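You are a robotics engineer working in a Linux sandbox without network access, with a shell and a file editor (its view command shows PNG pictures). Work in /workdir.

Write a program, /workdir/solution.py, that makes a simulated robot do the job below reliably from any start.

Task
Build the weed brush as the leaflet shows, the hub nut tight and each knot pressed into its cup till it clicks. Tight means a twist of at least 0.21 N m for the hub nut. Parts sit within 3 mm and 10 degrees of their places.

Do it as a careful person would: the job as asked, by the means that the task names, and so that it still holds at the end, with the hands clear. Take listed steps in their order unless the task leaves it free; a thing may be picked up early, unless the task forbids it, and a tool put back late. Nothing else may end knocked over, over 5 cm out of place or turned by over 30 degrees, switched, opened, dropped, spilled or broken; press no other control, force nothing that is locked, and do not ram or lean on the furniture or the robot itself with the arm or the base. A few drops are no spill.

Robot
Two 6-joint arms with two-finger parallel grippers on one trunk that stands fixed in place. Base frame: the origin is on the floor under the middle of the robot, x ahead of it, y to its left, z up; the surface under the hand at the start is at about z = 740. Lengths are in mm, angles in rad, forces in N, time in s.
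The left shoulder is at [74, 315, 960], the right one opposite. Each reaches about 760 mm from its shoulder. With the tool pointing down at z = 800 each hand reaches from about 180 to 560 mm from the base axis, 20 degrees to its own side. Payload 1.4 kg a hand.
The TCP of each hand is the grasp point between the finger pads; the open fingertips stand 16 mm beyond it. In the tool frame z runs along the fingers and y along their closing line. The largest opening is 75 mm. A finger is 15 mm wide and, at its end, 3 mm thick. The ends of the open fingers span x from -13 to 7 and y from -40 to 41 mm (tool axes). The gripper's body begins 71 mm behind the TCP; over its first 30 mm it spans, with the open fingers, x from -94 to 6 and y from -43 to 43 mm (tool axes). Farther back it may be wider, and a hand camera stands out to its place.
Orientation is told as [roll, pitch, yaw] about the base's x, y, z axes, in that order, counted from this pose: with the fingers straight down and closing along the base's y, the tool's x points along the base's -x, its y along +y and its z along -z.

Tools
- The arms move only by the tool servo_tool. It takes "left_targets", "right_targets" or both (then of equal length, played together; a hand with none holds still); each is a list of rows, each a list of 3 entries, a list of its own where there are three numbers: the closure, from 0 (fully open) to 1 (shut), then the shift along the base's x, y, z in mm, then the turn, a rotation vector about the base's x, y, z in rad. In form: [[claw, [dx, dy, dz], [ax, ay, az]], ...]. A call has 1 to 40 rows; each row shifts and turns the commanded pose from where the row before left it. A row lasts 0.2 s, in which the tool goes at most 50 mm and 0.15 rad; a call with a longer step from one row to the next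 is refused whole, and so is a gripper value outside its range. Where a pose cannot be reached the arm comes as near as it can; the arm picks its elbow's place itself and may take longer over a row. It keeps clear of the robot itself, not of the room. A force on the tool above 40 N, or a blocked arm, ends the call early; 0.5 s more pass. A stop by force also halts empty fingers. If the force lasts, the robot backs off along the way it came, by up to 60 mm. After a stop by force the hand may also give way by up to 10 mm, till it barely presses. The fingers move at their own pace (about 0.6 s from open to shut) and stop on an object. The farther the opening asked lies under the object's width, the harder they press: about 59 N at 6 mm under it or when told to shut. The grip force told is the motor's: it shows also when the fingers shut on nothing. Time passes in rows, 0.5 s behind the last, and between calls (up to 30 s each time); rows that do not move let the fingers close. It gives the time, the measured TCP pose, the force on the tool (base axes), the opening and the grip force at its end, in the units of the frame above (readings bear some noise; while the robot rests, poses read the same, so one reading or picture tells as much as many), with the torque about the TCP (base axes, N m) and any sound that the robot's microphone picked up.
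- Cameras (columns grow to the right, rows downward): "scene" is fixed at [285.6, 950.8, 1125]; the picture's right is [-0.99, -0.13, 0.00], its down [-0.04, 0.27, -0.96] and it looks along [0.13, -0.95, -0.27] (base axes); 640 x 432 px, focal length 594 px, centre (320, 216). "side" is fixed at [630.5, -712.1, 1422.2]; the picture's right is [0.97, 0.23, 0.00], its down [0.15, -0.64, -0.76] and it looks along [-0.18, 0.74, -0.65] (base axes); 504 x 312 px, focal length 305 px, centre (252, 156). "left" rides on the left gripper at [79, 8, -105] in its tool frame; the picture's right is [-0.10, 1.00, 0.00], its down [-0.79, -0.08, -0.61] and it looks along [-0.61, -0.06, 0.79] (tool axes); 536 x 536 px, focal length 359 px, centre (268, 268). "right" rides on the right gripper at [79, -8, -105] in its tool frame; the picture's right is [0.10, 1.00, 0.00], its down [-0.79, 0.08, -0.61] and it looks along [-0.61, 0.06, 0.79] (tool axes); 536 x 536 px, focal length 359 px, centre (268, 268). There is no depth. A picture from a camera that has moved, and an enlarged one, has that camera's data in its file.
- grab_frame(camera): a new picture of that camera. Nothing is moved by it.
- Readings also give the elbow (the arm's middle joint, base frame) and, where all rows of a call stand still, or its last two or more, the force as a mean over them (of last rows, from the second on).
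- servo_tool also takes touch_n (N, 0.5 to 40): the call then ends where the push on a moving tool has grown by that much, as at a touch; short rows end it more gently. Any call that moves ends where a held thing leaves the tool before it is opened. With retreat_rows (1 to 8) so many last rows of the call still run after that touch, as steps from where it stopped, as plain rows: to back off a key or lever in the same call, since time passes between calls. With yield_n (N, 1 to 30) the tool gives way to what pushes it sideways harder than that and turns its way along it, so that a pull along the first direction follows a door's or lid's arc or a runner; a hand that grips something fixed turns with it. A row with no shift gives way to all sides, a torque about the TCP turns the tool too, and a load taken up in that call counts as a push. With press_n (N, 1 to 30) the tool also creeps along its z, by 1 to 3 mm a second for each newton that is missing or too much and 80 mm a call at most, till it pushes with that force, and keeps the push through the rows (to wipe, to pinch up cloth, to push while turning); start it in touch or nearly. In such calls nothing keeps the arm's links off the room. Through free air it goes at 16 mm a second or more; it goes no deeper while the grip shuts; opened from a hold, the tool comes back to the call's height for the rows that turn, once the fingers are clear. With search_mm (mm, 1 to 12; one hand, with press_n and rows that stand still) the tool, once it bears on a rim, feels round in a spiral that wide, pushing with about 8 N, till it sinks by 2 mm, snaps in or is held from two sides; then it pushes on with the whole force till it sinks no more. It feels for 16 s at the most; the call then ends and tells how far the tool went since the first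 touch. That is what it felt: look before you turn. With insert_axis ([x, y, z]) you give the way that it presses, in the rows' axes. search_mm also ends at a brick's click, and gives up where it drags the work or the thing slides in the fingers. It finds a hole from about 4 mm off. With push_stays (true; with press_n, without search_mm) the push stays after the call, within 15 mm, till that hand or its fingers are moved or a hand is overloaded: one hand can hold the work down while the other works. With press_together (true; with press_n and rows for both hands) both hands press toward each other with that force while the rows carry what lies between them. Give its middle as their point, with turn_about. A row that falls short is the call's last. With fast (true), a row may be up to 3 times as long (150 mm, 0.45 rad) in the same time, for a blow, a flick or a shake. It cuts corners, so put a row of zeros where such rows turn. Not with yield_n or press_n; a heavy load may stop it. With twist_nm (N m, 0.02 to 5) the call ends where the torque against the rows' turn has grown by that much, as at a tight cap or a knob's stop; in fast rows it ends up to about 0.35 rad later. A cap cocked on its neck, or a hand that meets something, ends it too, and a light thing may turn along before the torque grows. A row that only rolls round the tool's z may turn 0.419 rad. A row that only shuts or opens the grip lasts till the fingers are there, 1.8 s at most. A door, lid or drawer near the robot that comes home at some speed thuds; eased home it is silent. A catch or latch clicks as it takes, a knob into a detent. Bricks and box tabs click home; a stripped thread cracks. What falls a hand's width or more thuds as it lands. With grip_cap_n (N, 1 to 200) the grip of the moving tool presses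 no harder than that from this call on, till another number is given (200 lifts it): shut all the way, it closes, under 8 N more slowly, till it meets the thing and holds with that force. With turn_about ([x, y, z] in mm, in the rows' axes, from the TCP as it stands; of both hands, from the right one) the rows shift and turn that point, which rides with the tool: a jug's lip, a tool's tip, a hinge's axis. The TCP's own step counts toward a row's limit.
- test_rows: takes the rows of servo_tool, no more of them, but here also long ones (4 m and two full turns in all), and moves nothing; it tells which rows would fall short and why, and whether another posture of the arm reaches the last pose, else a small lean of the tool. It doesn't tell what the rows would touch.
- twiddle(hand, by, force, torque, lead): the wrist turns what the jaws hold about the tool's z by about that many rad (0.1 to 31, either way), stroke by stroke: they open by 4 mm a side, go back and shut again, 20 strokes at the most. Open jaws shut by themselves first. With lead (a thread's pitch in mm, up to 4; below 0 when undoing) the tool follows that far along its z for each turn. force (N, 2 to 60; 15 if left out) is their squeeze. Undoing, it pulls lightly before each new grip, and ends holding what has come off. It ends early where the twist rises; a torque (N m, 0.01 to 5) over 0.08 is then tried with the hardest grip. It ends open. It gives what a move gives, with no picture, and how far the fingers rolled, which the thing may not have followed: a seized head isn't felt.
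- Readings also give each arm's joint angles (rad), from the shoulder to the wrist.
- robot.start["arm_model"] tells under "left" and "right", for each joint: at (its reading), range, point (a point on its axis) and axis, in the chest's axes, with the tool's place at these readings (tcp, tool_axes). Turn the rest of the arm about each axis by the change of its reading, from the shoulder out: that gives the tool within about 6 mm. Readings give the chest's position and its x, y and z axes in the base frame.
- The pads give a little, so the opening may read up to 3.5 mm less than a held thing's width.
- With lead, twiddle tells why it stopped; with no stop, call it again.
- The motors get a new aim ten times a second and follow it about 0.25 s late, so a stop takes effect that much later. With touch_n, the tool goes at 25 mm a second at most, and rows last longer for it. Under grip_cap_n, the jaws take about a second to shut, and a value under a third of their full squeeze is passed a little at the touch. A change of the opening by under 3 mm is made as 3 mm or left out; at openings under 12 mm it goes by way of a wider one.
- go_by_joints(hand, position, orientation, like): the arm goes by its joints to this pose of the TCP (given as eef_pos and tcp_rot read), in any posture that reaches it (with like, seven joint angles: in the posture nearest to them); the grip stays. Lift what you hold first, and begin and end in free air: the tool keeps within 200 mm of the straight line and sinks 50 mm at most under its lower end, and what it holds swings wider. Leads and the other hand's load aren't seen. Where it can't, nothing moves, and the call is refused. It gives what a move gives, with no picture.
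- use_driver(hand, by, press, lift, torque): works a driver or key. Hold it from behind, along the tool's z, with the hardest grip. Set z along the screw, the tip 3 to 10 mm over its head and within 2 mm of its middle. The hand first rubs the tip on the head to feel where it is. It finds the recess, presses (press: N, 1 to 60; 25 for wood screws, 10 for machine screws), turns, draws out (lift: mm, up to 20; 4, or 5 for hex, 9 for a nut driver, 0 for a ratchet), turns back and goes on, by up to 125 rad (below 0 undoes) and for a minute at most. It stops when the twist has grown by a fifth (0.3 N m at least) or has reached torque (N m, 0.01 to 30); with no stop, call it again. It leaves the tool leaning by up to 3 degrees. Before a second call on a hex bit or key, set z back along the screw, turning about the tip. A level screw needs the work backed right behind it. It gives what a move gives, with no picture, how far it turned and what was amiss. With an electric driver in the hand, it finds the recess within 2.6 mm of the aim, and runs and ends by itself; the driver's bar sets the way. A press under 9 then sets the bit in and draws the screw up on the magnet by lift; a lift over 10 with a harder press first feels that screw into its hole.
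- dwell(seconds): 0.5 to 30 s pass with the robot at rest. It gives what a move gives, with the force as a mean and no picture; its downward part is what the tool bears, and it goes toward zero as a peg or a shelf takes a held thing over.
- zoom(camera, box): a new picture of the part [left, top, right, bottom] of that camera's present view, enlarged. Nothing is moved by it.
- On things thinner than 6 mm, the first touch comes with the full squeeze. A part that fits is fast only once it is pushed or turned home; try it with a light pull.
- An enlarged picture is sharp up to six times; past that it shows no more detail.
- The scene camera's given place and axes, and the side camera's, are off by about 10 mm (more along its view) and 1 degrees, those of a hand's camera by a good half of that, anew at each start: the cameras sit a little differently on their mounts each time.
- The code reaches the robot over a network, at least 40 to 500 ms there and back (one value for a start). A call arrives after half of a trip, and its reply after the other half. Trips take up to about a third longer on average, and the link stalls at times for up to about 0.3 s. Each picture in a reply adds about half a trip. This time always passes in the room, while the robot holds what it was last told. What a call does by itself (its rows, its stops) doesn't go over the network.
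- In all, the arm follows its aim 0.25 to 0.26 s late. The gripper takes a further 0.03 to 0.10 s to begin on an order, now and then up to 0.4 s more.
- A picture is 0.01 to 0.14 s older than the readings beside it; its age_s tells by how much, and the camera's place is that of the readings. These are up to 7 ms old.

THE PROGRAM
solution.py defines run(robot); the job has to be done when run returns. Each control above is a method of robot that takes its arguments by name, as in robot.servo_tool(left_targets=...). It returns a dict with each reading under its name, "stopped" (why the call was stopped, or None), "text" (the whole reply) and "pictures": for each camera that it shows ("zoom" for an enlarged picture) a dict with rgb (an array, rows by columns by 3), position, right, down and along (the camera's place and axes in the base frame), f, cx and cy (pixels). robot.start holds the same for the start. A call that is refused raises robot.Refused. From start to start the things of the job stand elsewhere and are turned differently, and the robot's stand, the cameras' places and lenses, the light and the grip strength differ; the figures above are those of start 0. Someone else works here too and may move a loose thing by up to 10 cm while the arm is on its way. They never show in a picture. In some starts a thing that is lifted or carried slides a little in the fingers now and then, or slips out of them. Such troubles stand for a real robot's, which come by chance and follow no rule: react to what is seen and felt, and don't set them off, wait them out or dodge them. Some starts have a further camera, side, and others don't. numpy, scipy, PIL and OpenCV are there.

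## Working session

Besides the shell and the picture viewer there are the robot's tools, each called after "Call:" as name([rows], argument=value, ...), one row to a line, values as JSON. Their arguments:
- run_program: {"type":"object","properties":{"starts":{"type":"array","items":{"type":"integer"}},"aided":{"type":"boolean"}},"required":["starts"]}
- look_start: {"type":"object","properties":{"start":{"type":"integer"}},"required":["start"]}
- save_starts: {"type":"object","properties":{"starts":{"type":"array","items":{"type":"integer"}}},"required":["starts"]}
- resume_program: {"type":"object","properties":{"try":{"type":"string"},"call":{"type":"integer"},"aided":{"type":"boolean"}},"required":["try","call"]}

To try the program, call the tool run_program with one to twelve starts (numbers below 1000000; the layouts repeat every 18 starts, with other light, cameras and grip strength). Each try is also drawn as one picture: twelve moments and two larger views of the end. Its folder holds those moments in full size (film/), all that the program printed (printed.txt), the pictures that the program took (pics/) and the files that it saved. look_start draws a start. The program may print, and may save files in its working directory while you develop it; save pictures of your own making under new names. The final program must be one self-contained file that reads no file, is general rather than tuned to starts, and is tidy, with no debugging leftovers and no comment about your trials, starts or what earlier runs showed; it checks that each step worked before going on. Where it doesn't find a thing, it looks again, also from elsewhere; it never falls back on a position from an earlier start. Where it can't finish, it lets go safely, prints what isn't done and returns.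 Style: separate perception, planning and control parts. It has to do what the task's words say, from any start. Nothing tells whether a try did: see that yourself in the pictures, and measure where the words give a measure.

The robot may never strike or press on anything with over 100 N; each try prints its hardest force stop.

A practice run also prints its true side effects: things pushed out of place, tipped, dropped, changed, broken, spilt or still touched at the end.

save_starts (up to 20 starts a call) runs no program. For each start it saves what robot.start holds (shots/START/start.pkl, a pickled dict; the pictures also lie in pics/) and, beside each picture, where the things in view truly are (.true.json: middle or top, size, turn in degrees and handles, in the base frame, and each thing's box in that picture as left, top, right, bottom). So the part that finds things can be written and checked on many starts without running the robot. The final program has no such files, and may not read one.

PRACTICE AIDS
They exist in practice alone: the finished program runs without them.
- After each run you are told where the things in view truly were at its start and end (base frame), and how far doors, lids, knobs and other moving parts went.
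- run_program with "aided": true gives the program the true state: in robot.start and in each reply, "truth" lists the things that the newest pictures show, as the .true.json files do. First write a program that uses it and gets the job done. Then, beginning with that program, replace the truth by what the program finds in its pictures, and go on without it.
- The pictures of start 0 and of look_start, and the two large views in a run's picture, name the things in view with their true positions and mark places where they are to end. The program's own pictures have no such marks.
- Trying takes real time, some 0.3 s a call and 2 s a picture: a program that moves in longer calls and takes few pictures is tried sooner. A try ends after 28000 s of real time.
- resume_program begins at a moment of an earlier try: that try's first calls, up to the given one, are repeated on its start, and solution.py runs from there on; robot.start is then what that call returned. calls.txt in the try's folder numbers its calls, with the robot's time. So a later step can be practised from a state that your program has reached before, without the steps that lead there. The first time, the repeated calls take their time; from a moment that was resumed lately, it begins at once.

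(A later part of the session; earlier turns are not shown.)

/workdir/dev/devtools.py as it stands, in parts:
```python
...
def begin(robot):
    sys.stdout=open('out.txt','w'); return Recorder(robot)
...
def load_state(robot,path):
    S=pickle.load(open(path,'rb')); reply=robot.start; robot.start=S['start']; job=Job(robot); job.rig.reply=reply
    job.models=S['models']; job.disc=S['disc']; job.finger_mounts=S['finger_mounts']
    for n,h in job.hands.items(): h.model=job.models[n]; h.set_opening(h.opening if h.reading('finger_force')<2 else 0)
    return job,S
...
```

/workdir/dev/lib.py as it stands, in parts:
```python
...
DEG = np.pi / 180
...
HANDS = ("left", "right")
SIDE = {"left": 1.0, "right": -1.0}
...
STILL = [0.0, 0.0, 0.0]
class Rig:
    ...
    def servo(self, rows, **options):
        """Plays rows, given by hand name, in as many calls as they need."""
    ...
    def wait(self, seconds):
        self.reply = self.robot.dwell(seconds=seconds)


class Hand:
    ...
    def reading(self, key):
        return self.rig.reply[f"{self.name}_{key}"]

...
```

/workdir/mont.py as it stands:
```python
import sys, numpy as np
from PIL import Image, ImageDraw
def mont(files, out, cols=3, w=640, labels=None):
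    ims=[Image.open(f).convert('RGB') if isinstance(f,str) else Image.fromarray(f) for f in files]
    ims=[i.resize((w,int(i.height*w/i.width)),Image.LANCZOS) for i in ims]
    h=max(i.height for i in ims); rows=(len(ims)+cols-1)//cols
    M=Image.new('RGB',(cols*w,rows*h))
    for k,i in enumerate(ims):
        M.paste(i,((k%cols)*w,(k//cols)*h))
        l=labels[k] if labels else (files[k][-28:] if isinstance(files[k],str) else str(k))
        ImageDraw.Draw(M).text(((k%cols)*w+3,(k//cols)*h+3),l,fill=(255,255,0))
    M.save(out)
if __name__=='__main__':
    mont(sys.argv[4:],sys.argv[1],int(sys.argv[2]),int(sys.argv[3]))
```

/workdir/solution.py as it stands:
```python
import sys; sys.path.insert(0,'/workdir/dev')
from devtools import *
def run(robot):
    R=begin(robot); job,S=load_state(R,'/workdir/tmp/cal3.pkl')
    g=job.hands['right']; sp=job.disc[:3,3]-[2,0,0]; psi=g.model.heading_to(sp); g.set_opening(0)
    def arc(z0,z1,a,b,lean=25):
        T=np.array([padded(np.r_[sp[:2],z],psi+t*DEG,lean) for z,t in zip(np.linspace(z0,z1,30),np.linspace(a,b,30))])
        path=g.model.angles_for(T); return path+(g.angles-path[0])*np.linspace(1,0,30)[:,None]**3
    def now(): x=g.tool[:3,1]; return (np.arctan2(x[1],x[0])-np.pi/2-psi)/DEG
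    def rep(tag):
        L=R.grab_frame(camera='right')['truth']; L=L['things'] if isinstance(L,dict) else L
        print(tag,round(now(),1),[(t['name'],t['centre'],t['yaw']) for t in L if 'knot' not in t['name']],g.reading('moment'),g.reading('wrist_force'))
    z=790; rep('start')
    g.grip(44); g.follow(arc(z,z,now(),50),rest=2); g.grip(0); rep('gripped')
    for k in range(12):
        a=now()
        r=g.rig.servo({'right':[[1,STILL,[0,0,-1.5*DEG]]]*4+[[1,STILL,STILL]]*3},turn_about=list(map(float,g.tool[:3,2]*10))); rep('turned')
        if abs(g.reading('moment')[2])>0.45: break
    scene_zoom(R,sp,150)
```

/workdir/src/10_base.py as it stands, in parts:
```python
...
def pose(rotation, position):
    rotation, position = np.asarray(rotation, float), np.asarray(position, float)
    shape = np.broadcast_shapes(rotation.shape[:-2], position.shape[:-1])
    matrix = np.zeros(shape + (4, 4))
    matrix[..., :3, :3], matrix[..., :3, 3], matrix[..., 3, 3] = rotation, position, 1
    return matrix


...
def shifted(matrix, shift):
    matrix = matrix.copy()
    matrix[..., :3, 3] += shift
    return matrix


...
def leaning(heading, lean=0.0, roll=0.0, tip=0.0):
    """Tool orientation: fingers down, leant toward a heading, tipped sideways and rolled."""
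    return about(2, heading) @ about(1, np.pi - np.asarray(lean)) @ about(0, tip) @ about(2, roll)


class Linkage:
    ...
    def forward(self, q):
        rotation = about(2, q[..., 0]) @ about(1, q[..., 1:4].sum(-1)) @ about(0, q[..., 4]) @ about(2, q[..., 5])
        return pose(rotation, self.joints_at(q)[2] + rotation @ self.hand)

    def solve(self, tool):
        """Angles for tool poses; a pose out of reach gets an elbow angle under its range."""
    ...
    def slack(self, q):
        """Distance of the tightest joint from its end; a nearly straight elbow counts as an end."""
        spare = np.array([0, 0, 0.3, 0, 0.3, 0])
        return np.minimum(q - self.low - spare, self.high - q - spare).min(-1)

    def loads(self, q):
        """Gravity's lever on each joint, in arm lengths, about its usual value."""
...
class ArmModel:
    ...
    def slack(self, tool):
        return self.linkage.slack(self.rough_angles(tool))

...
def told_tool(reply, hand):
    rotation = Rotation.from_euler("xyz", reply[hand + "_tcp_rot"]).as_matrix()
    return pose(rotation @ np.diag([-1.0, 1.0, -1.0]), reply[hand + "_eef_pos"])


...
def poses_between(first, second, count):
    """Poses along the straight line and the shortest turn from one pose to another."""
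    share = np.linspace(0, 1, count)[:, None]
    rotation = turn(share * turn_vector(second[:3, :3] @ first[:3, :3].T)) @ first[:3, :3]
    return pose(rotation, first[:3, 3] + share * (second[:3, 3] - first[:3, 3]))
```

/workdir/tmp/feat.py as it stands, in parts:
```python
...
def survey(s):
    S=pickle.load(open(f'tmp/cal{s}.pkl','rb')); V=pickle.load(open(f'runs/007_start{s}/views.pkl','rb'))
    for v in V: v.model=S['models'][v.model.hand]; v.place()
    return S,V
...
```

```bash
cd /workdir; grep -v "^  #" runs/017_start3/out.txt | cut -c1-230; grep -i heard runs/017_start3/out.txt; cat runs/017_start3/printed.txt | tail
```

```text
start -41.6 [('drive hub', [503.0, 30.0, 766.0], -148.0), ('hub nut', [503.0, 30.0, 784.0], 87.0)] [0.1, 0.02, -0.04] [0.1, 1.0, 1.6]
gripped 50.2 [('drive hub', [503.0, 30.0, 766.0], -148.0), ('hub nut', [503.0, 30.0, 784.0], 87.0)] [0.03, -0.23, -0.07] [-2.0, -0.2, 0.5]
turned 45.9 [('drive hub', [503.0, 30.0, 766.0], -148.0), ('hub nut', [503.0, 30.0, 784.0], 83.0)] [0.0, -0.18, 0.12] [0.0, 0.1, 0.9]
turned 40.7 [('drive hub', [503.0, 30.0, 766.0], -148.0), ('hub nut', [503.0, 30.0, 784.0], 79.0)] [-0.02, -0.19, 0.3] [-0.4, -0.8, 1.9]
turned 35.0 [('drive hub', [503.0, 30.0, 766.0], -149.0), ('hub nut', [503.0, 30.0, 784.0], 75.0)] [-0.07, -0.14, 0.39] [0.5, 0.0, 1.1]
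turned 28.5 [('drive hub', [504.0, 31.0, 766.0], -154.0), ('hub nut', [504.0, 31.0, 784.0], 70.0)] [0.02, -0.15, 0.34] [0.7, -0.3, 1.6]
turned 23.0 [('drive hub', [504.0, 32.0, 766.0], -158.0), ('hub nut', [504.0, 32.0, 784.0], 65.0)] [-0.04, -0.15, 0.37] [1.1, -0.5, 0.7]
turned 16.6 [('drive hub', [503.0, 30.0, 766.0], -164.0), ('hub nut', [503.0, 30.0, 784.0], 60.0)] [-0.09, -0.05, 0.42] [1.1, 0.4, 1.0]
turned 10.6 [('drive hub', [503.0, 30.0, 766.0], -168.0), ('hub nut', [503.0, 30.0, 784.0], 55.0)] [0.0, 0.02, 0.39] [1.7, -0.5, 0.8]
turned 4.7 [('drive hub', [502.0, 30.0, 766.0], -172.0), ('hub nut', [502.0, 30.0, 784.0], 50.0)] [-0.03, 0.05, 0.37] [1.5, 0.4, 0.3]
turned -1.5 [('drive hub', [503.0, 30.0, 766.0], -177.0), ('hub nut', [503.0, 30.0, 784.0], 46.0)] [0.01, 0.06, 0.4] [-0.1, -2.0, -0.1]
turned -7.3 [('drive hub', [503.0, 30.0, 766.0], -178.0), ('hub nut', [503.0, 30.0, 784.0], 44.0)] [-0.06, -0.02, 0.41] [0.6, -1.1, -0.6]
turned -14.4 [('drive hub', [503.0, 30.0, 766.0], -178.0), ('hub nut', [503.0, 30.0, 784.0], 43.0)] [-0.08, -0.01, 0.26] [0.3, -0.3, 0.4]
turned -20.0 [('drive hub', [503.0, 30.0, 766.0], -178.0), ('hub nut', [503.0, 30.0, 784.0], 43.0)] [0.0, -0.03, 0.3] [-0.2, -0.8, 1.3]
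```

```bash
cd /workdir; python3 mont.py tmp/m.png 2 640 runs/016_start3/pics/299_zoom.png $(ls runs/017_start3/pics/*zoom.png | tail -1)
```

```text
(no output)
```

View /workdir/tmp/m.png

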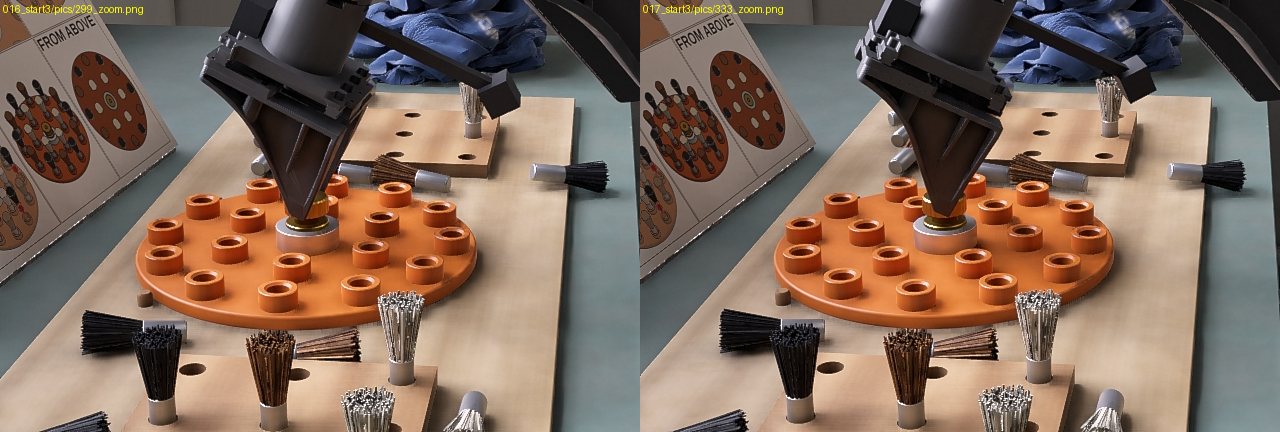

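```bash
cd /workdir; cat tmp/cal2.py; cat tmp/feat.py | head -40; ls runs/007_start0 runs/007_start0/pics | head -30; grep -n "" runs/007_start0/calls.txt | sed -n '38,66p' | tr '\n' ';'; ls runs/007_start0/*.py tmp/*.py 2>/dev/null | tr '\n' ' '
```

```text
import sys; sys.path.insert(0,'/workdir/dev')
from devtools import *
TR={1:(505.4,30,0),3:(505.4,30,0),0:(505.4,30,0),2:(455.4,-20,0),10:(555.4,30,0),16:(0,0,45)}
for s in (1,3,0,2,10,16):
    t=time.time()
    S=pickle.load(open(f'runs/007_start{s}/state.pkl','rb')); disc=S['disc']; M=S['models']
    views=[x.view for x in S['sightings']]
    for v in views: v.place(); sight_board(v,disc,marks=range(18))
    board=face_board(views[::3],disc)
    sights=[sight_board(v,board) for v in views]; sights=[x for x in sights if x]
    board=calibrate(M,S['finger_mounts'],sights,board); print(s,len(sights),'first',board[:3,3],np.arctan2(board[1,0],board[0,0])/DEG)
    V=pickle.load(open(f'runs/007_start{s}/views.pkl','rb')); n=[]
    for v in V:
        v.model=M[v.model.hand]; v.place(); align_with_racks(v,board); x=sight_board(v,board,reach=5); n.append(len(x.marks) if x else 0)
        if x: sights.append(x)
    board=calibrate(M,S['finger_mounts'],sights,board); print('  ',n,'second',board[:3,3],np.arctan2(board[1,0],board[0,0])/DEG,TR[s],time.time()-t)
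    res=[];rm=[]
    for x in sights:
        v=x.view; v.place(); P=carry(board,MARKS[x.marks]); c=fit_camera(v,P,x.pixels)
        tip=v.tool[:3,3]; near=P[np.argmin(np.linalg.norm(P-v.eye,axis=1))]
        d=carry(c@inverse(v.camera),near)-near; res.append(d)
    res=np.array(res); print('   rms',np.sqrt((res**2).mean(0)),'max',abs(res).max(0))
    for k,m in M.items(): print('  ',k,m.offset/DEG,m.sag/DEG,m.mount[:3,3])
    S['disc']=board; S['sightings']=sights; pickle.dump(S,open(f'tmp/cal{s}.pkl','wb'))
import sys; sys.path.insert(0,'/workdir/dev')
from devtools import *
import mont
def survey(s):
    S=pickle.load(open(f'tmp/cal{s}.pkl','rb')); V=pickle.load(open(f'runs/007_start{s}/views.pkl','rb'))
    for v in V: v.model=S['models'][v.model.hand]; v.place()
    return S,V
if __name__=='__main__':
    ims=[]
    for s,i in ((1,2),(1,8),(3,8),(0,2),(0,8),(2,8),(10,2),(16,8)):
        S,V=survey(s); v=V[i]; L=v.logs(0.6)
        side=1 if i<6 else -1
        g=carry(S['disc'],level_grid([20,side*235,-13],130,0.7)); u=v.project(g)
        wood=np.median(sample(L,u).reshape(-1,3),0); D=L-wood
        lum=D.mean(2); blue=D[...,2]-D[...,0]; 
        raw=v.logs().mean(2); hf=raw-cv2.GaussianBlur(raw,(0,0),1.2); tex=np.sqrt(cv2.GaussianBlur(hf**2,(0,0),2))
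        def f(a,lo,hi): return cv2.applyColorMap(np.clip((sample(a,u)-lo)/(hi-lo)*255,0,255).astype(np.uint8),cv2.COLORMAP_JET)[...,::-1]
        ims.append([sample(v.rgb,u),f(blue,-.5,.5),f(tex,0,.2)])
    mont.mont([ims[i+j*4][k] for j in range(2) for k in range(3) for i in range(4)][:24],'tmp/a.png',8,240)
    mont.mont([ims[i][k] for k in range(3) for i in range(8)],'tmp/a.png',8,245)
runs/007_start0:
calls.txt
film
film.png
out.txt
pics
printed.txt
solution.py
state.pkl
views.pkl

runs/007_start0/pics:
000_left.json
000_left.png
000_right.json
000_right.png
000_scene.json
000_scene.png
000_side.json
000_side.png
004_left.json
004_left.png
006_left.json
006_left.png
009_left.json
009_left.png
011_left.json
011_left.png
014_left.json
014_left.png
38:38 73.8 s grab_frame;39:39 78.3 s servo_tool;40:40 88.0 s servo_tool;41:41 88.4 s grab_frame;42:42 90.9 s servo_tool;43:43 91.3 s grab_frame;44:44 94.6 s servo_tool;45:45 95.0 s grab_frame;46:46 97.9 s servo_tool;47:47 98.3 s grab_frame;48:48 102.2 s servo_tool;49:49 102.5 s grab_frame;50:50 107.7 s servo_tool;51:51 108.0 s grab_frame;52:52 111.9 s servo_tool;53:53 114.4 s servo_tool;54:54 114.8 s grab_frame;55:55 117.3 s servo_tool;56:56 117.7 s grab_frame;57:57 121.0 s servo_tool;58:58 121.4 s grab_frame;59:59 124.3 s servo_tool;60:60 124.7 s grab_frame;61:61 128.7 s servo_tool;62:62 129.1 s grab_frame;63:63 134.2 s servo_tool;64:64 134.6 s grab_frame;65:65 138.8 s servo_tool;runs/007_start0/solution.py tmp/cal2.py tmp/cal3.py tmp/cal4.py tmp/chk.py tmp/e.py tmp/err.py tmp/err2.py tmp/err3.py tmp/err4.py tmp/err5.py tmp/feat.py tmp/holes.py tmp/pin.py tmp/stroke.py tmp/t.py tmp/t2.py tmp/t3.py 
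```

```bash
cd /workdir; cat runs/007_start0/solution.py; cat > tmp/t.py <<'E'
import sys; sys.path.insert(0,'/workdir/tmp')
from feat import *
S,V=survey(1); S2,V2=survey(16)
mont.mont([v.rgb for v in V[:6]]+[v.rgb for v in V2[6:12]],'tmp/a.png',4,440)
E
./py tmp/t.py
```

```text
import sys; sys.path.insert(0,'/workdir/dev')
from devtools import *
def run(robot):
    R=begin(robot); job=Job(R); t=time.process_time()
    job.rest_both(); job.calibrate()
    print('disc',job.disc[:3,3],np.degrees(np.arctan2(job.disc[1,0],job.disc[0,0])),len(job.sightings),'cpu',time.process_time()-t)
    for n,m in job.models.items(): print(n,m.offset/DEG,m.sag/DEG,m.mount[:3,3])
    save_state(job,sightings=job.sightings); print('CALL',R.n)
    views=[]
    for n,h in job.hands.items():
        s=SIDE[n]
        for (x,y),d,roll in (((-110,300),330,0),((40,300),330,0),((40,170),330,40),((-110,120),330,0),((-30,250),300,-60),((-30,250),300,70)):
            spot=np.array([job.disc[0,3]+x,job.disc[1,3]+s*y,BOARD_Z])
            for lean in range(-20,50,4):
                T=aimed_pose(h.model,spot,d,lean*DEG,s*roll*DEG,sight=(-0.42,0,0.9))
                if h.model.slack(T)>6*DEG and T[2,3]>BOARD_Z+110:
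                    h.swing(T,rest=2); views.append(h.look()); print(n,x,y,lean,T[:3,3]); break
        h.swing(rest_pose(h.model))
    pickle.dump(views,open('views.pkl','wb'))
    print('END',R.n)
```

View /workdir/tmp/a.png

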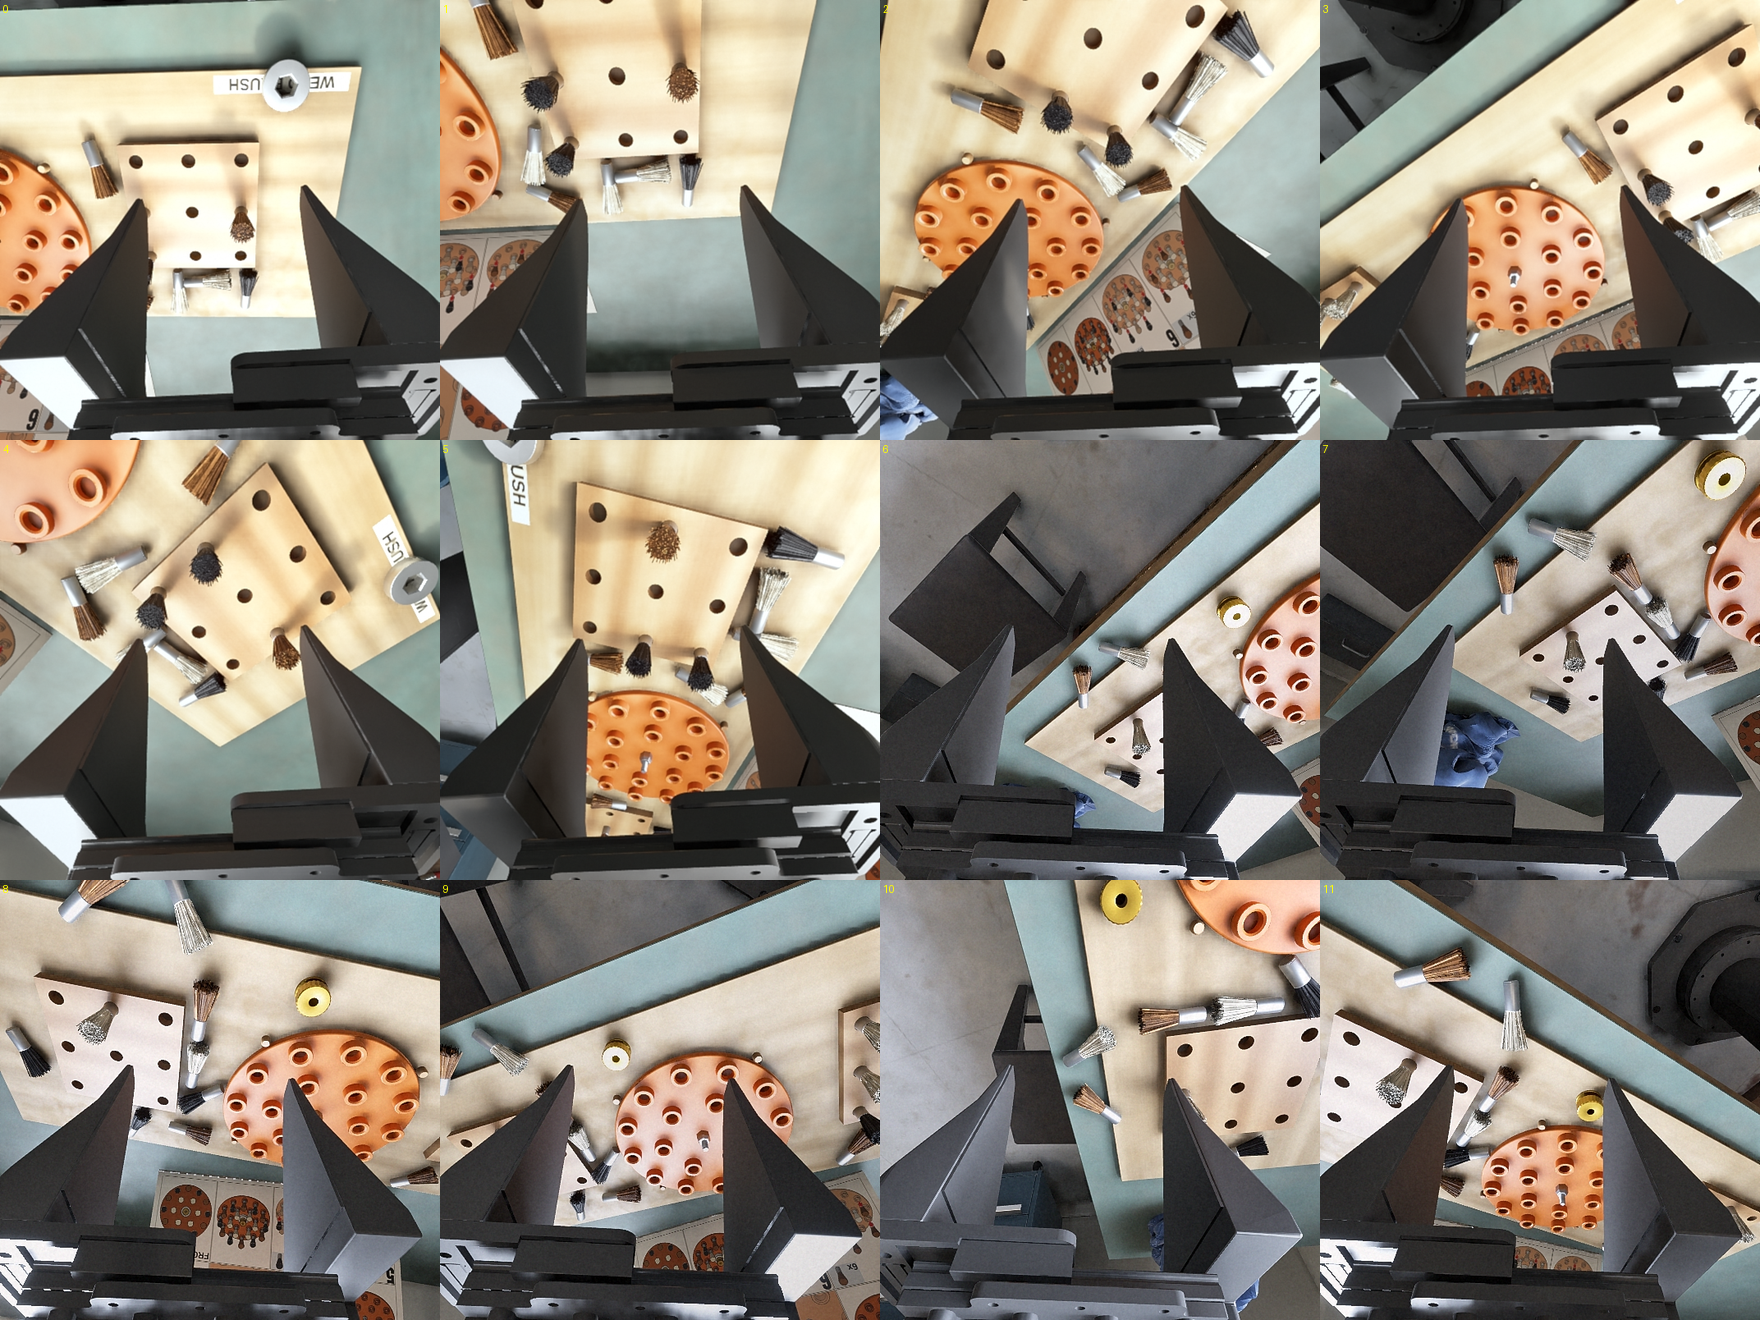

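```bash
cd /workdir; cat > solution.py <<'E'
import sys; sys.path.insert(0,'/workdir/dev')
from devtools import *
def run(robot):
    R=begin(robot); s=int(os.getcwd().split('start')[-1]); job,S=load_state(R,f'/workdir/tmp/cal{s}.pkl'); H=job.hands; rng=np.random.default_rng(0)
    cmd={}; log=[]
    for n,h in H.items():
        for k in range(5):
            r=R.servo_tool(**{n+'_targets':[[0,[3*(-1)**k,3*(-1)**k,4*(-1)**k],STILL]]*6},touch_n=0.5); job.rig.reply=r
            if r['stopped']: break
        print(r['text'][-300:]); cmd[n]=told_tool(r,n)
    def move(goals,speed,mode,tag):
        rows={}; paths={}
        for n,h in H.items():
            L=h.model.linkage; a=L.solve(cmd[n]); b=L.solve(goals[n])
            path=np.linspace(a,b,25) if mode=='swing' else L.solve(poses_between(cmd[n],goals[n],25))
            rows[n]=h.rows(path,speed); paths[n]=path; cmd[n]=goals[n]
        r=job.rig.servo(rows); e={n:(paths[n],H[n].angles,np.array(H[n].reading('joint angles'))) for n in H}
        job.rig.wait(1.0); log.append((tag,speed,e,{n:H[n].angles for n in H},r['text']))
    for k in range(10):
        r=rng.uniform(330,560); az=rng.uniform(-20,15)*DEG; lean=max(0,(r-430)*.27)+rng.uniform(0,10); roll=rng.uniform(-80,80)*DEG
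        G={n:pose(leaning(SIDE[n]*az,lean*DEG,SIDE[n]*roll),h.model.linkage.base*[1,1,0]+[r*np.cos(az),SIDE[n]*r*np.sin(az),930]) for n,h in H.items()}
        if min(H[n].model.linkage.slack(H[n].model.linkage.solve(G[n])) for n in H)<3*DEG: continue
        move(G,1,'swing','swing')
        for d,sp in (([0,0,-35],.5),([0,0,-20],.15),([0,0,-5],.15),([3,0,0],.15),([0,3,0],.15),([0,0,-4],.15),([-2,-2,0],.15)):
            move({n:shifted(cmd[n],d) for n in H},sp,'line',str(d))
    pickle.dump(log,open('log.pkl','wb'))
E
```

```text
(no output)
```

Call:
resume_program(try="007_start3", call=65)

```text
start 3: the program ran to its end; ended at 351 s after 162 calls; force stops 0; side effects: none; picture: runs/018_start3/film.png
truly, at the start (base frame, mm): drive hub middle [433.0, 404.0, 756.0], turned -123.0 degrees; hub nut middle [356.0, -261.0, 759.0], turned 12.0 degrees; white knot middle [410.0, 225.0, 779.0], turned -90.0 degrees; white knot middle [368.0, 267.0, 758.0], turned -163.0 degrees; white knot middle [410.0, 337.0, 779.0], turned -90.0 degrees; white knot middle [586.0, -231.0, 758.0], turned 4.0 degrees; white knot middle [410.0, -221.0, 779.0], turned -90.0 degrees; white knot middle [591.0, -282.0, 758.0], turned -31.0 degrees; brown knot middle [470.0, 197.0, 758.0], turned 77.0 degrees; brown knot middle [470.0, 281.0, 779.0], turned -90.0 degrees; brown knot middle [519.0, 371.0, 758.0], turned 59.0 degrees; brown knot middle [449.0, -117.0, 758.0], turned 93.0 degrees; brown knot middle [572.0, -162.0, 758.0], turned 150.0 degrees; brown knot middle [531.0, -351.0, 758.0], turned -173.0 degrees; black knot middle [579.0, 177.0, 758.0], turned 124.0 degrees; black knot middle [530.0, 281.0, 779.0], turned -90.0 degrees
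truly, at the end (base frame, mm): drive hub middle [433.0, 404.0, 756.0], turned -123.0 degrees; hub nut middle [356.0, -261.0, 759.0], turned 12.0 degrees; white knot middle [410.0, 225.0, 779.0], turned -90.0 degrees; white knot middle [368.0, 267.0, 758.0], turned -163.0 degrees; white knot middle [410.0, 337.0, 779.0], turned -90.0 degrees; white knot middle [586.0, -231.0, 758.0], turned 4.0 degrees; white knot middle [410.0, -221.0, 779.0], turned -90.0 degrees; white knot middle [591.0, -282.0, 758.0], turned -31.0 degrees; brown knot middle [470.0, 197.0, 758.0], turned 77.0 degrees; brown knot middle [470.0, 281.0, 779.0], turned -90.0 degrees; brown knot middle [519.0, 371.0, 758.0], turned 59.0 degrees; brown knot middle [449.0, -117.0, 758.0], turned 93.0 degrees; brown knot middle [572.0, -162.0, 758.0], turned 150.0 degrees; brown knot middle [531.0, -351.0, 758.0], turned -173.0 degrees; black knot middle [579.0, 177.0, 758.0], turned 124.0 degrees; black knot middle [530.0, 281.0, 779.0], turned -90.0 degrees
```

```bash
cd /workdir; head -12 runs/018_start3/out.txt | cut -c1-250; cat > tmp/t.py <<'E'
import sys; sys.path.insert(0,'/workdir/dev')
from devtools import *
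log=pickle.load(open('runs/018_start3/log.pkl','rb')); S=pickle.load(open('tmp/cal3.pkl','rb'))
for n in ('left',):
  L=S['models'][n].linkage
  for tag,sp,e,later,txt in log[:40]:
    path,q,j=e[n]; d=(path[-1]-path[0])/DEG; err=(q-path[-1])/DEG
    print(tag.ljust(12),'move',np.round(d,1),'err',err,'creep',abs(later[n]-q).max().round(4)/DEG//.01/100,'xyz',(L.forward(q)-L.forward(path[-1]))[:3,3].round(1))
E
./py tmp/t.py
```

```text
  #1 t=116.2  l[6] p=[263.1, 397.9, 983.1] F=[0.0, -1.0, -0.8] w=75.1/0.0 {'touch_n': 0.5} stopped in row 2 (left hand): the force on the tool changed by as much as was asked; the commanded pose now lies on the row's line, as far along as the tool go
n about the tool's z of: [2.094, -2.094]
chest position: [0.0, -0.1, 960.1]
chest axes: [[1.0, 0.0, 0.0], [0.0, 1.0, 0.0], [0.0, 0.0, 1.0]]
stopped in row 2 (left hand): the force on the tool changed by as much as was asked; the commanded pose now lies on the row's line, as far along as the tool got
  #2 t=117.1  r[6] p=[279.4, -394.0, 982.1] F=[-0.3, 1.0, 0.2] w=75.1/0.0 {'touch_n': 0.5} stopped in row 1 (right hand): the force on the tool changed by as much as was asked; the commanded pose now lies on the row's line, as far along as the tool g
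 about the tool's z of: [2.269, -2.094]
chest position: [0.0, -0.1, 960.1]
chest axes: [[1.0, 0.0, 0.0], [0.0, 1.0, 0.0], [0.0, 0.0, 1.0]]
stopped in row 1 (right hand): the force on the tool changed by as much as was asked; the commanded pose now lies on the row's line, as far along as the tool got
  #3 t=119.7  l[10] p=[526.8, 212.0, 931.9] F=[-3.9, 1.0, -2.1] w=75.1/0.0 r[10] p=[527.7, -215.1, 931.0] F=[-3.1, -0.2, -0.3] w=75.1/0.0   
  #4 t=121.3 dwell {'seconds': 1.0}  
swing        move [-31.3  34.9 -35.3 -16.4   0.4 -72.9] err [-0.03 -0.17 -0.16  0.56  0.16 -0.06] creep 0.14 xyz [-1.6 -0.6  1.9]
[0, 0, -35]  move [ 0.   0.7  6.9 -7.5  0.   0. ] err [ 0.08 -0.03 -0.9   0.74  0.18 -0.05] creep 0.05 xyz [1.3 0.  4.4]
[0, 0, -20]  move [ 0.   0.9  3.2 -4.   0.   0. ] err [ 0.06  0.11 -1.12  0.93  0.14 -0.07] creep 0.04 xyz [ 1.7 -0.1  4.2]
[0, 0, -5]   move [ 0.   0.3  0.7 -1.   0.   0. ] err [ 0.06  0.05 -0.69  0.62  0.12 -0.07] creep 0.0 xyz [1.  0.  2.7]
[3, 0, 0]    move [ 0.   0.7 -1.2  0.5  0.   0. ] err [ 0.08 -0.25  0.07  0.3   0.2  -0.06] creep 0.01 xyz [-1.1  0.2  1.6]
[0, 3, 0]    move [ 0.4 -0.1  0.1 -0.   0.1  0.4] err [ 0.   -0.05 -0.31  0.45  0.07 -0.12] creep 0.04 xyz [-0.1 -0.2  1.7]
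[0, 0, -4]   move [ 0.   0.2  0.6 -0.8  0.   0. ] err [-0.04 -0.09 -0.42  0.4   0.01 -0.14] creep 0.06 xyz [ 0.7 -0.5  2.6]
[-2, -2, 0]  move [-0.3 -0.4  0.7 -0.3 -0.1 -0.3] err [ 0.07  0.23 -0.11  0.2   0.12  0.16] creep 0.16 xyz [-0.7  0.3 -1.4]
swing        move [ 13.7  -3.3  -7.   -6.4  -2.9 105.8] err [-0.41  0.43 -0.08  0.21 -0.18 -0.3 ] creep 0.18 xyz [-0.2 -3.4 -3.5]
[0, 0, -35]  move [ 0.   1.1  6.2 -7.3  0.   0. ] err [-0.16 -0.41 -0.04 -0.   -0.23 -0.2 ] creep 0.04 xyz [ 0.7 -0.8  3.9]
[0, 0, -20]  move [ 0.   1.1  2.9 -3.9  0.   0. ] err [-0.05 -0.52  0.01  0.04 -0.18 -0.1 ] creep 0.11 xyz [0.4 0.1 4.4]
[0, 0, -5]   move [ 0.   0.3  0.7 -1.   0.   0. ] err [-0.03 -0.09 -0.61  0.43 -0.09 -0.05] creep 0.0 xyz [1.5 0.2 3.7]
[3, 0, 0]    move [-0.1  0.7 -1.2  0.5 -0.  -0. ] err [-0.04 -0.15 -0.1   0.1  -0.1  -0.02] creep 0.05 xyz [ 0.3 -0.   1.8]
[0, 3, 0]    move [ 0.4  0.1 -0.2  0.1  0.2  0.3] err [-0.23 -0.27  0.05  0.07 -0.25 -0.29] creep 0.01 xyz [ 0.  -1.5  2. ]
[0, 0, -4]   move [ 0.   0.3  0.5 -0.8  0.   0. ] err [-0.24 -0.33 -0.45  0.32 -0.27 -0.27] creep 0.04 xyz [ 1.7 -1.3  5. ]
[-2, -2, 0]  move [-0.2 -0.5  0.9 -0.4 -0.1 -0.2] err [-0.08  0.05  0.01  0.11 -0.19 -0.08] creep 0.0 xyz [-0.6 -0.3 -0.6]
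swing        move [   9.8   -9.7   -1.    25.4    3.1 -107.9] err [-0.07  0.73 -0.39  0.37  0.01  0.47] creep 0.02 xyz [-0.4 -0.7 -3.9]
[0, 0, -35]  move [ 0.   1.3  6.  -7.3  0.   0. ] err [-0.03 -0.15 -0.46  0.6  -0.02  0.44] creep 0.12 xyz [-0.3 -0.2  2.9]
[0, 0, -20]  move [ 0.   1.2  2.9 -4.   0.   0. ] err [-0.05  0.21 -0.87  0.65 -0.03  0.42] creep 0.09 xyz [1.3 0.2 2.2]
[0, 0, -5]   move [ 0.   0.3  0.7 -1.   0.   0. ] err [ 0.09 -0.13 -0.55  0.55 -0.02  0.33] creep 0.01 xyz [0.4 1.  3.2]
[3, 0, 0]    move [-0.1  0.6 -1.   0.4 -0.  -0.1] err [ 0.13 -0.03 -0.05  0.27  0.05  0.46] creep 0.03 xyz [-1.3  0.6  0.2]
[0, 3, 0]    move [ 0.4  0.2 -0.3  0.1  0.1  0.4] err [-0.14 -0.23 -0.06  0.35 -0.02  0.08] creep 0.09 xyz [-0.6 -1.3  1.7]
[0, 0, -4]   move [ 0.   0.3  0.5 -0.8  0.   0. ] err [-0.01 -0.2  -0.55  0.62 -0.04  0.22] creep 0.0 xyz [0.5 0.2 3.7]
[-2, -2, 0]  move [-0.2 -0.5  0.9 -0.3 -0.  -0.2] err [ 0.02  0.33 -0.59  0.66 -0.05  0.35] creep 0.01 xyz [-0.4  0.2 -0.2]
swing        move [-33.2   0.8 -11.8  -7.6   0.9  25.5] err [ 0.08 -0.12  0.18  0.04 -0.03 -0.16] creep 0.09 xyz [-0.5  0.9 -0.1]
[0, 0, -35]  move [ 0.   1.6  5.5 -7.1  0.   0. ] err [ 0.09 -0.14 -0.43  0.26  0.1  -0.14] creep 0.02 xyz [1.4 0.1 3.5]
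[0, 0, -20]  move [ 0.   1.3  2.6 -3.9  0.   0. ] err [ 0.04 -0.2  -0.2   0.22 -0.05 -0.17] creep 0.01 xyz [0.7 0.2 2.6]
[0, 0, -5]   move [ 0.   0.4  0.6 -1.   0.   0. ] err [ 0.11 -0.32 -0.4   0.51  0.03 -0.12] creep 0.05 xyz [1.  0.6 4.4]
[3, 0, 0]    move [ 0.1  0.6 -1.1  0.4  0.1  0.1] err [ 0.07 -0.24 -0.2   0.33  0.05 -0.2 ] creep 0.03 xyz [0.4 0.3 2.8]
[0, 3, 0]    move [ 0.4 -0.2  0.3 -0.1  0.2  0.3] err [-0.07 -0.01 -0.39  0.31 -0.22 -0.31] creep 0.0 xyz [ 1.  -0.5  1.9]
[0, 0, -4]   move [ 0.   0.3  0.4 -0.8  0.   0. ] err [-0.11 -0.03 -0.54  0.32 -0.2  -0.25] creep 0.0 xyz [ 1.6 -1.   2.9]
[-2, -2, 0]  move [-0.3 -0.3  0.5 -0.2 -0.2 -0.3] err [ 0.05  0.23 -0.52  0.48 -0.06 -0.08] creep 0.04 xyz [0.8 0.4 0.2]
swing        move [ 14.4   3.6 -24.3  24.6  -1.9  36.8] err [-0.15  0.05 -0.73  0.69  0.01 -0.09] creep 0.02 xyz [ 0.1 -1.4  2.8]
[0, 0, -35]  move [ 0.   0.5  7.  -7.6  0.   0. ] err [ 0.01 -0.03 -0.64  0.51  0.11  0.07] creep 0.04 xyz [ 0.9 -0.1  3.3]
[0, 0, -20]  move [ 0.   0.8  3.2 -4.   0.   0. ] err [-0.02 -0.04 -0.72  0.74 -0.08 -0.02] creep 0.05 xyz [0.6 0.1 3.4]
[0, 0, -5]   move [ 0.   0.3  0.7 -1.   0.   0. ] err [-0.14 -0.14 -0.63  0.76 -0.08 -0.03] creep 0.04 xyz [ 0.3 -1.   3.8]
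[3, 0, 0]    move [-0.   0.8 -1.3  0.6 -0.  -0. ] err [-0.06 -0.18 -0.05  0.27 -0.09 -0.07] creep 0.01 xyz [-0.5 -0.3  1.5]
[0, 3, 0]    move [ 0.4  0.  -0.   0.   0.2  0.3] err [-0.28 -0.1  -0.15  0.28 -0.2  -0.26] creep 0.04 xyz [-0.2 -2.2  1.3]
[0, 0, -4]   move [ 0.   0.2  0.6 -0.8  0.   0. ] err [-0.18  0.08 -0.87  0.78 -0.16 -0.17] creep 0.08 xyz [ 1.1 -1.3  3.2]
[-2, -2, 0]  move [-0.2 -0.5  0.9 -0.4 -0.1 -0.2] err [ 0.14  0.55 -0.66  0.55  0.03  0.07] creep 0.17 xyz [ 0.2  1.3 -1.9]
```

```bash
cd /workdir; cat > tmp/t.py <<'E'
import sys; sys.path.insert(0,'/workdir/dev')
from devtools import *
log=pickle.load(open('runs/018_start3/log.pkl','rb')); S=pickle.load(open('tmp/cal3.pkl','rb'))
for n in HANDS:
  L=S['models'][n].linkage
  def pred(x):
    w=x[:6]*DEG; lag=np.zeros(6); out=[]
    for tag,sp,e,later,txt in log:
        path,q,j=e[n]
        for d in np.diff(path,axis=0): lag=np.clip(lag+d,-w,w)
        out.append(path[-1]-lag+(x[6:12]+x[12:18]*L.loads(path[-1]))*DEG)
    return np.array(out)
  Q=np.array([e[n][1] for _,_,e,_,_ in log]); Q2=np.array([l[n] for _,_,_,l,_ in log])
  for QQ in (Q,Q2):
    r=least_squares(lambda x:np.r_[((pred(x)-QQ)/DEG).ravel(),.01*x],np.r_[[.3]*6,np.zeros(12)]); x=r.x
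    E=(pred(x)-QQ)/DEG; X=(L.forward(pred(x))-L.forward(QQ))[:,:3,3]
    print(n,'w',x[:6],'b',x[6:12],'g',x[12:],'\n  res',E.std(0),'xyz',X.std(0),'lag1 corr',[round(np.corrcoef(X[1:,k],X[:-1,k])[0,1],2) for k in range(3)])
  tags=np.array([t[0] for t in log])
  for t in dict.fromkeys(tags): print('   ',t.ljust(12),X[tags==t].mean(0),X[tags==t].std(0))
  print(np.corrcoef(E.T))
E
./py tmp/t.py
```

```text
left w [0.06 0.36 0.22 0.1  0.02 0.13] b [-0.06  0.17 -0.23  0.26 -0.11  0.02] g [ 0.    0.35 -1.09  0.33 -0.22  0.  ] 
  res [0.1  0.16 0.26 0.22 0.1  0.16] xyz [0.57 0.69 0.72] lag1 corr [np.float64(0.07), np.float64(0.27), np.float64(0.12)]
left w [0.07 0.34 0.22 0.1  0.02 0.13] b [-0.06  0.16 -0.22  0.25 -0.11  0.02] g [-0.    0.32 -0.94  0.31 -0.22  0.  ] 
  res [0.09 0.16 0.27 0.22 0.1  0.16] xyz [0.57 0.6  0.71] lag1 corr [np.float64(0.11), np.float64(0.32), np.float64(0.15)]
    swing        [-0.19 -0.03  0.07] [0.62 0.71 0.97]
    [0, 0, -35]  [-0.07 -0.06  0.15] [0.57 0.45 0.67]
    [0, 0, -20]  [ 0.04 -0.26 -0.02] [0.52 0.37 0.66]
    [0, 0, -5]   [-0.02 -0.29 -0.05] [0.46 0.53 0.51]
    [3, 0, 0]    [ 0.11 -0.2  -0.04] [0.64 0.5  0.67]
    [0, 3, 0]    [-0.27  0.22 -0.23] [0.53 0.67 0.49]
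    [0, 0, -4]   [ 0.03  0.16 -0.24] [0.55 0.52 0.72]
    [-2, -2, 0]  [0.36 0.47 0.28] [0.41 0.52 0.75]
[[ 1.    0.31 -0.24  0.34  0.53  0.3 ]
 [ 0.31  1.   -0.83  0.65  0.22  0.05]
 [-0.24 -0.83  1.   -0.87 -0.27 -0.04]
 [ 0.34  0.65 -0.87  1.    0.39  0.17]
 [ 0.53  0.22 -0.27  0.39  1.    0.12]
 [ 0.3   0.05 -0.04  0.17  0.12  1.  ]]
right w [0.08 0.28 0.16 0.13 0.03 0.23] b [-0.09 -0.07  0.13  0.05 -0.05 -0.  ] g [-0.   -0.12  1.1  -0.41 -0.1   0.  ] 
  res [0.09 0.17 0.29 0.22 0.1  0.11] xyz [0.75 0.71 0.9 ] lag1 corr [np.float64(0.15), np.float64(0.49), np.float64(-0.0)]
right w [0.08 0.27 0.14 0.12 0.03 0.23] b [-0.08 -0.08  0.14  0.04 -0.04  0.  ] g [ 0.   -0.05  0.95 -0.38 -0.11  0.  ] 
  res [0.08 0.17 0.28 0.22 0.1  0.11] xyz [0.74 0.62 0.84] lag1 corr [np.float64(0.17), np.float64(0.55), np.float64(0.04)]
    swing        [-0.05  0.    0.65] [0.7  0.57 0.86]
    [0, 0, -35]  [-0.02  0.15 -0.61] [0.72 0.7  0.63]
    [0, 0, -20]  [ 0.21  0.32 -0.08] [0.82 0.73 0.82]
    [0, 0, -5]   [-0.11  0.05  0.11] [0.78 0.67 0.34]
    [3, 0, 0]    [0.51 0.03 0.33] [0.53 0.61 0.63]
    [0, 3, 0]    [-0.06 -0.08  0.32] [0.78 0.41 0.75]
    [0, 0, -4]   [-0.02 -0.27 -0.11] [0.56 0.53 0.76]
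    [-2, -2, 0]  [-0.41  0.13 -0.65] [0.65 0.47 0.81]
[[ 1.    0.03  0.03 -0.03  0.23  0.24]
 [ 0.03  1.   -0.77  0.48  0.04 -0.13]
 [ 0.03 -0.77  1.   -0.8  -0.04  0.22]
 [-0.03  0.48 -0.8   1.   -0.02 -0.31]
 [ 0.23  0.04 -0.04 -0.02  1.    0.17]
 [ 0.24 -0.13  0.22 -0.31  0.17  1.  ]]
```

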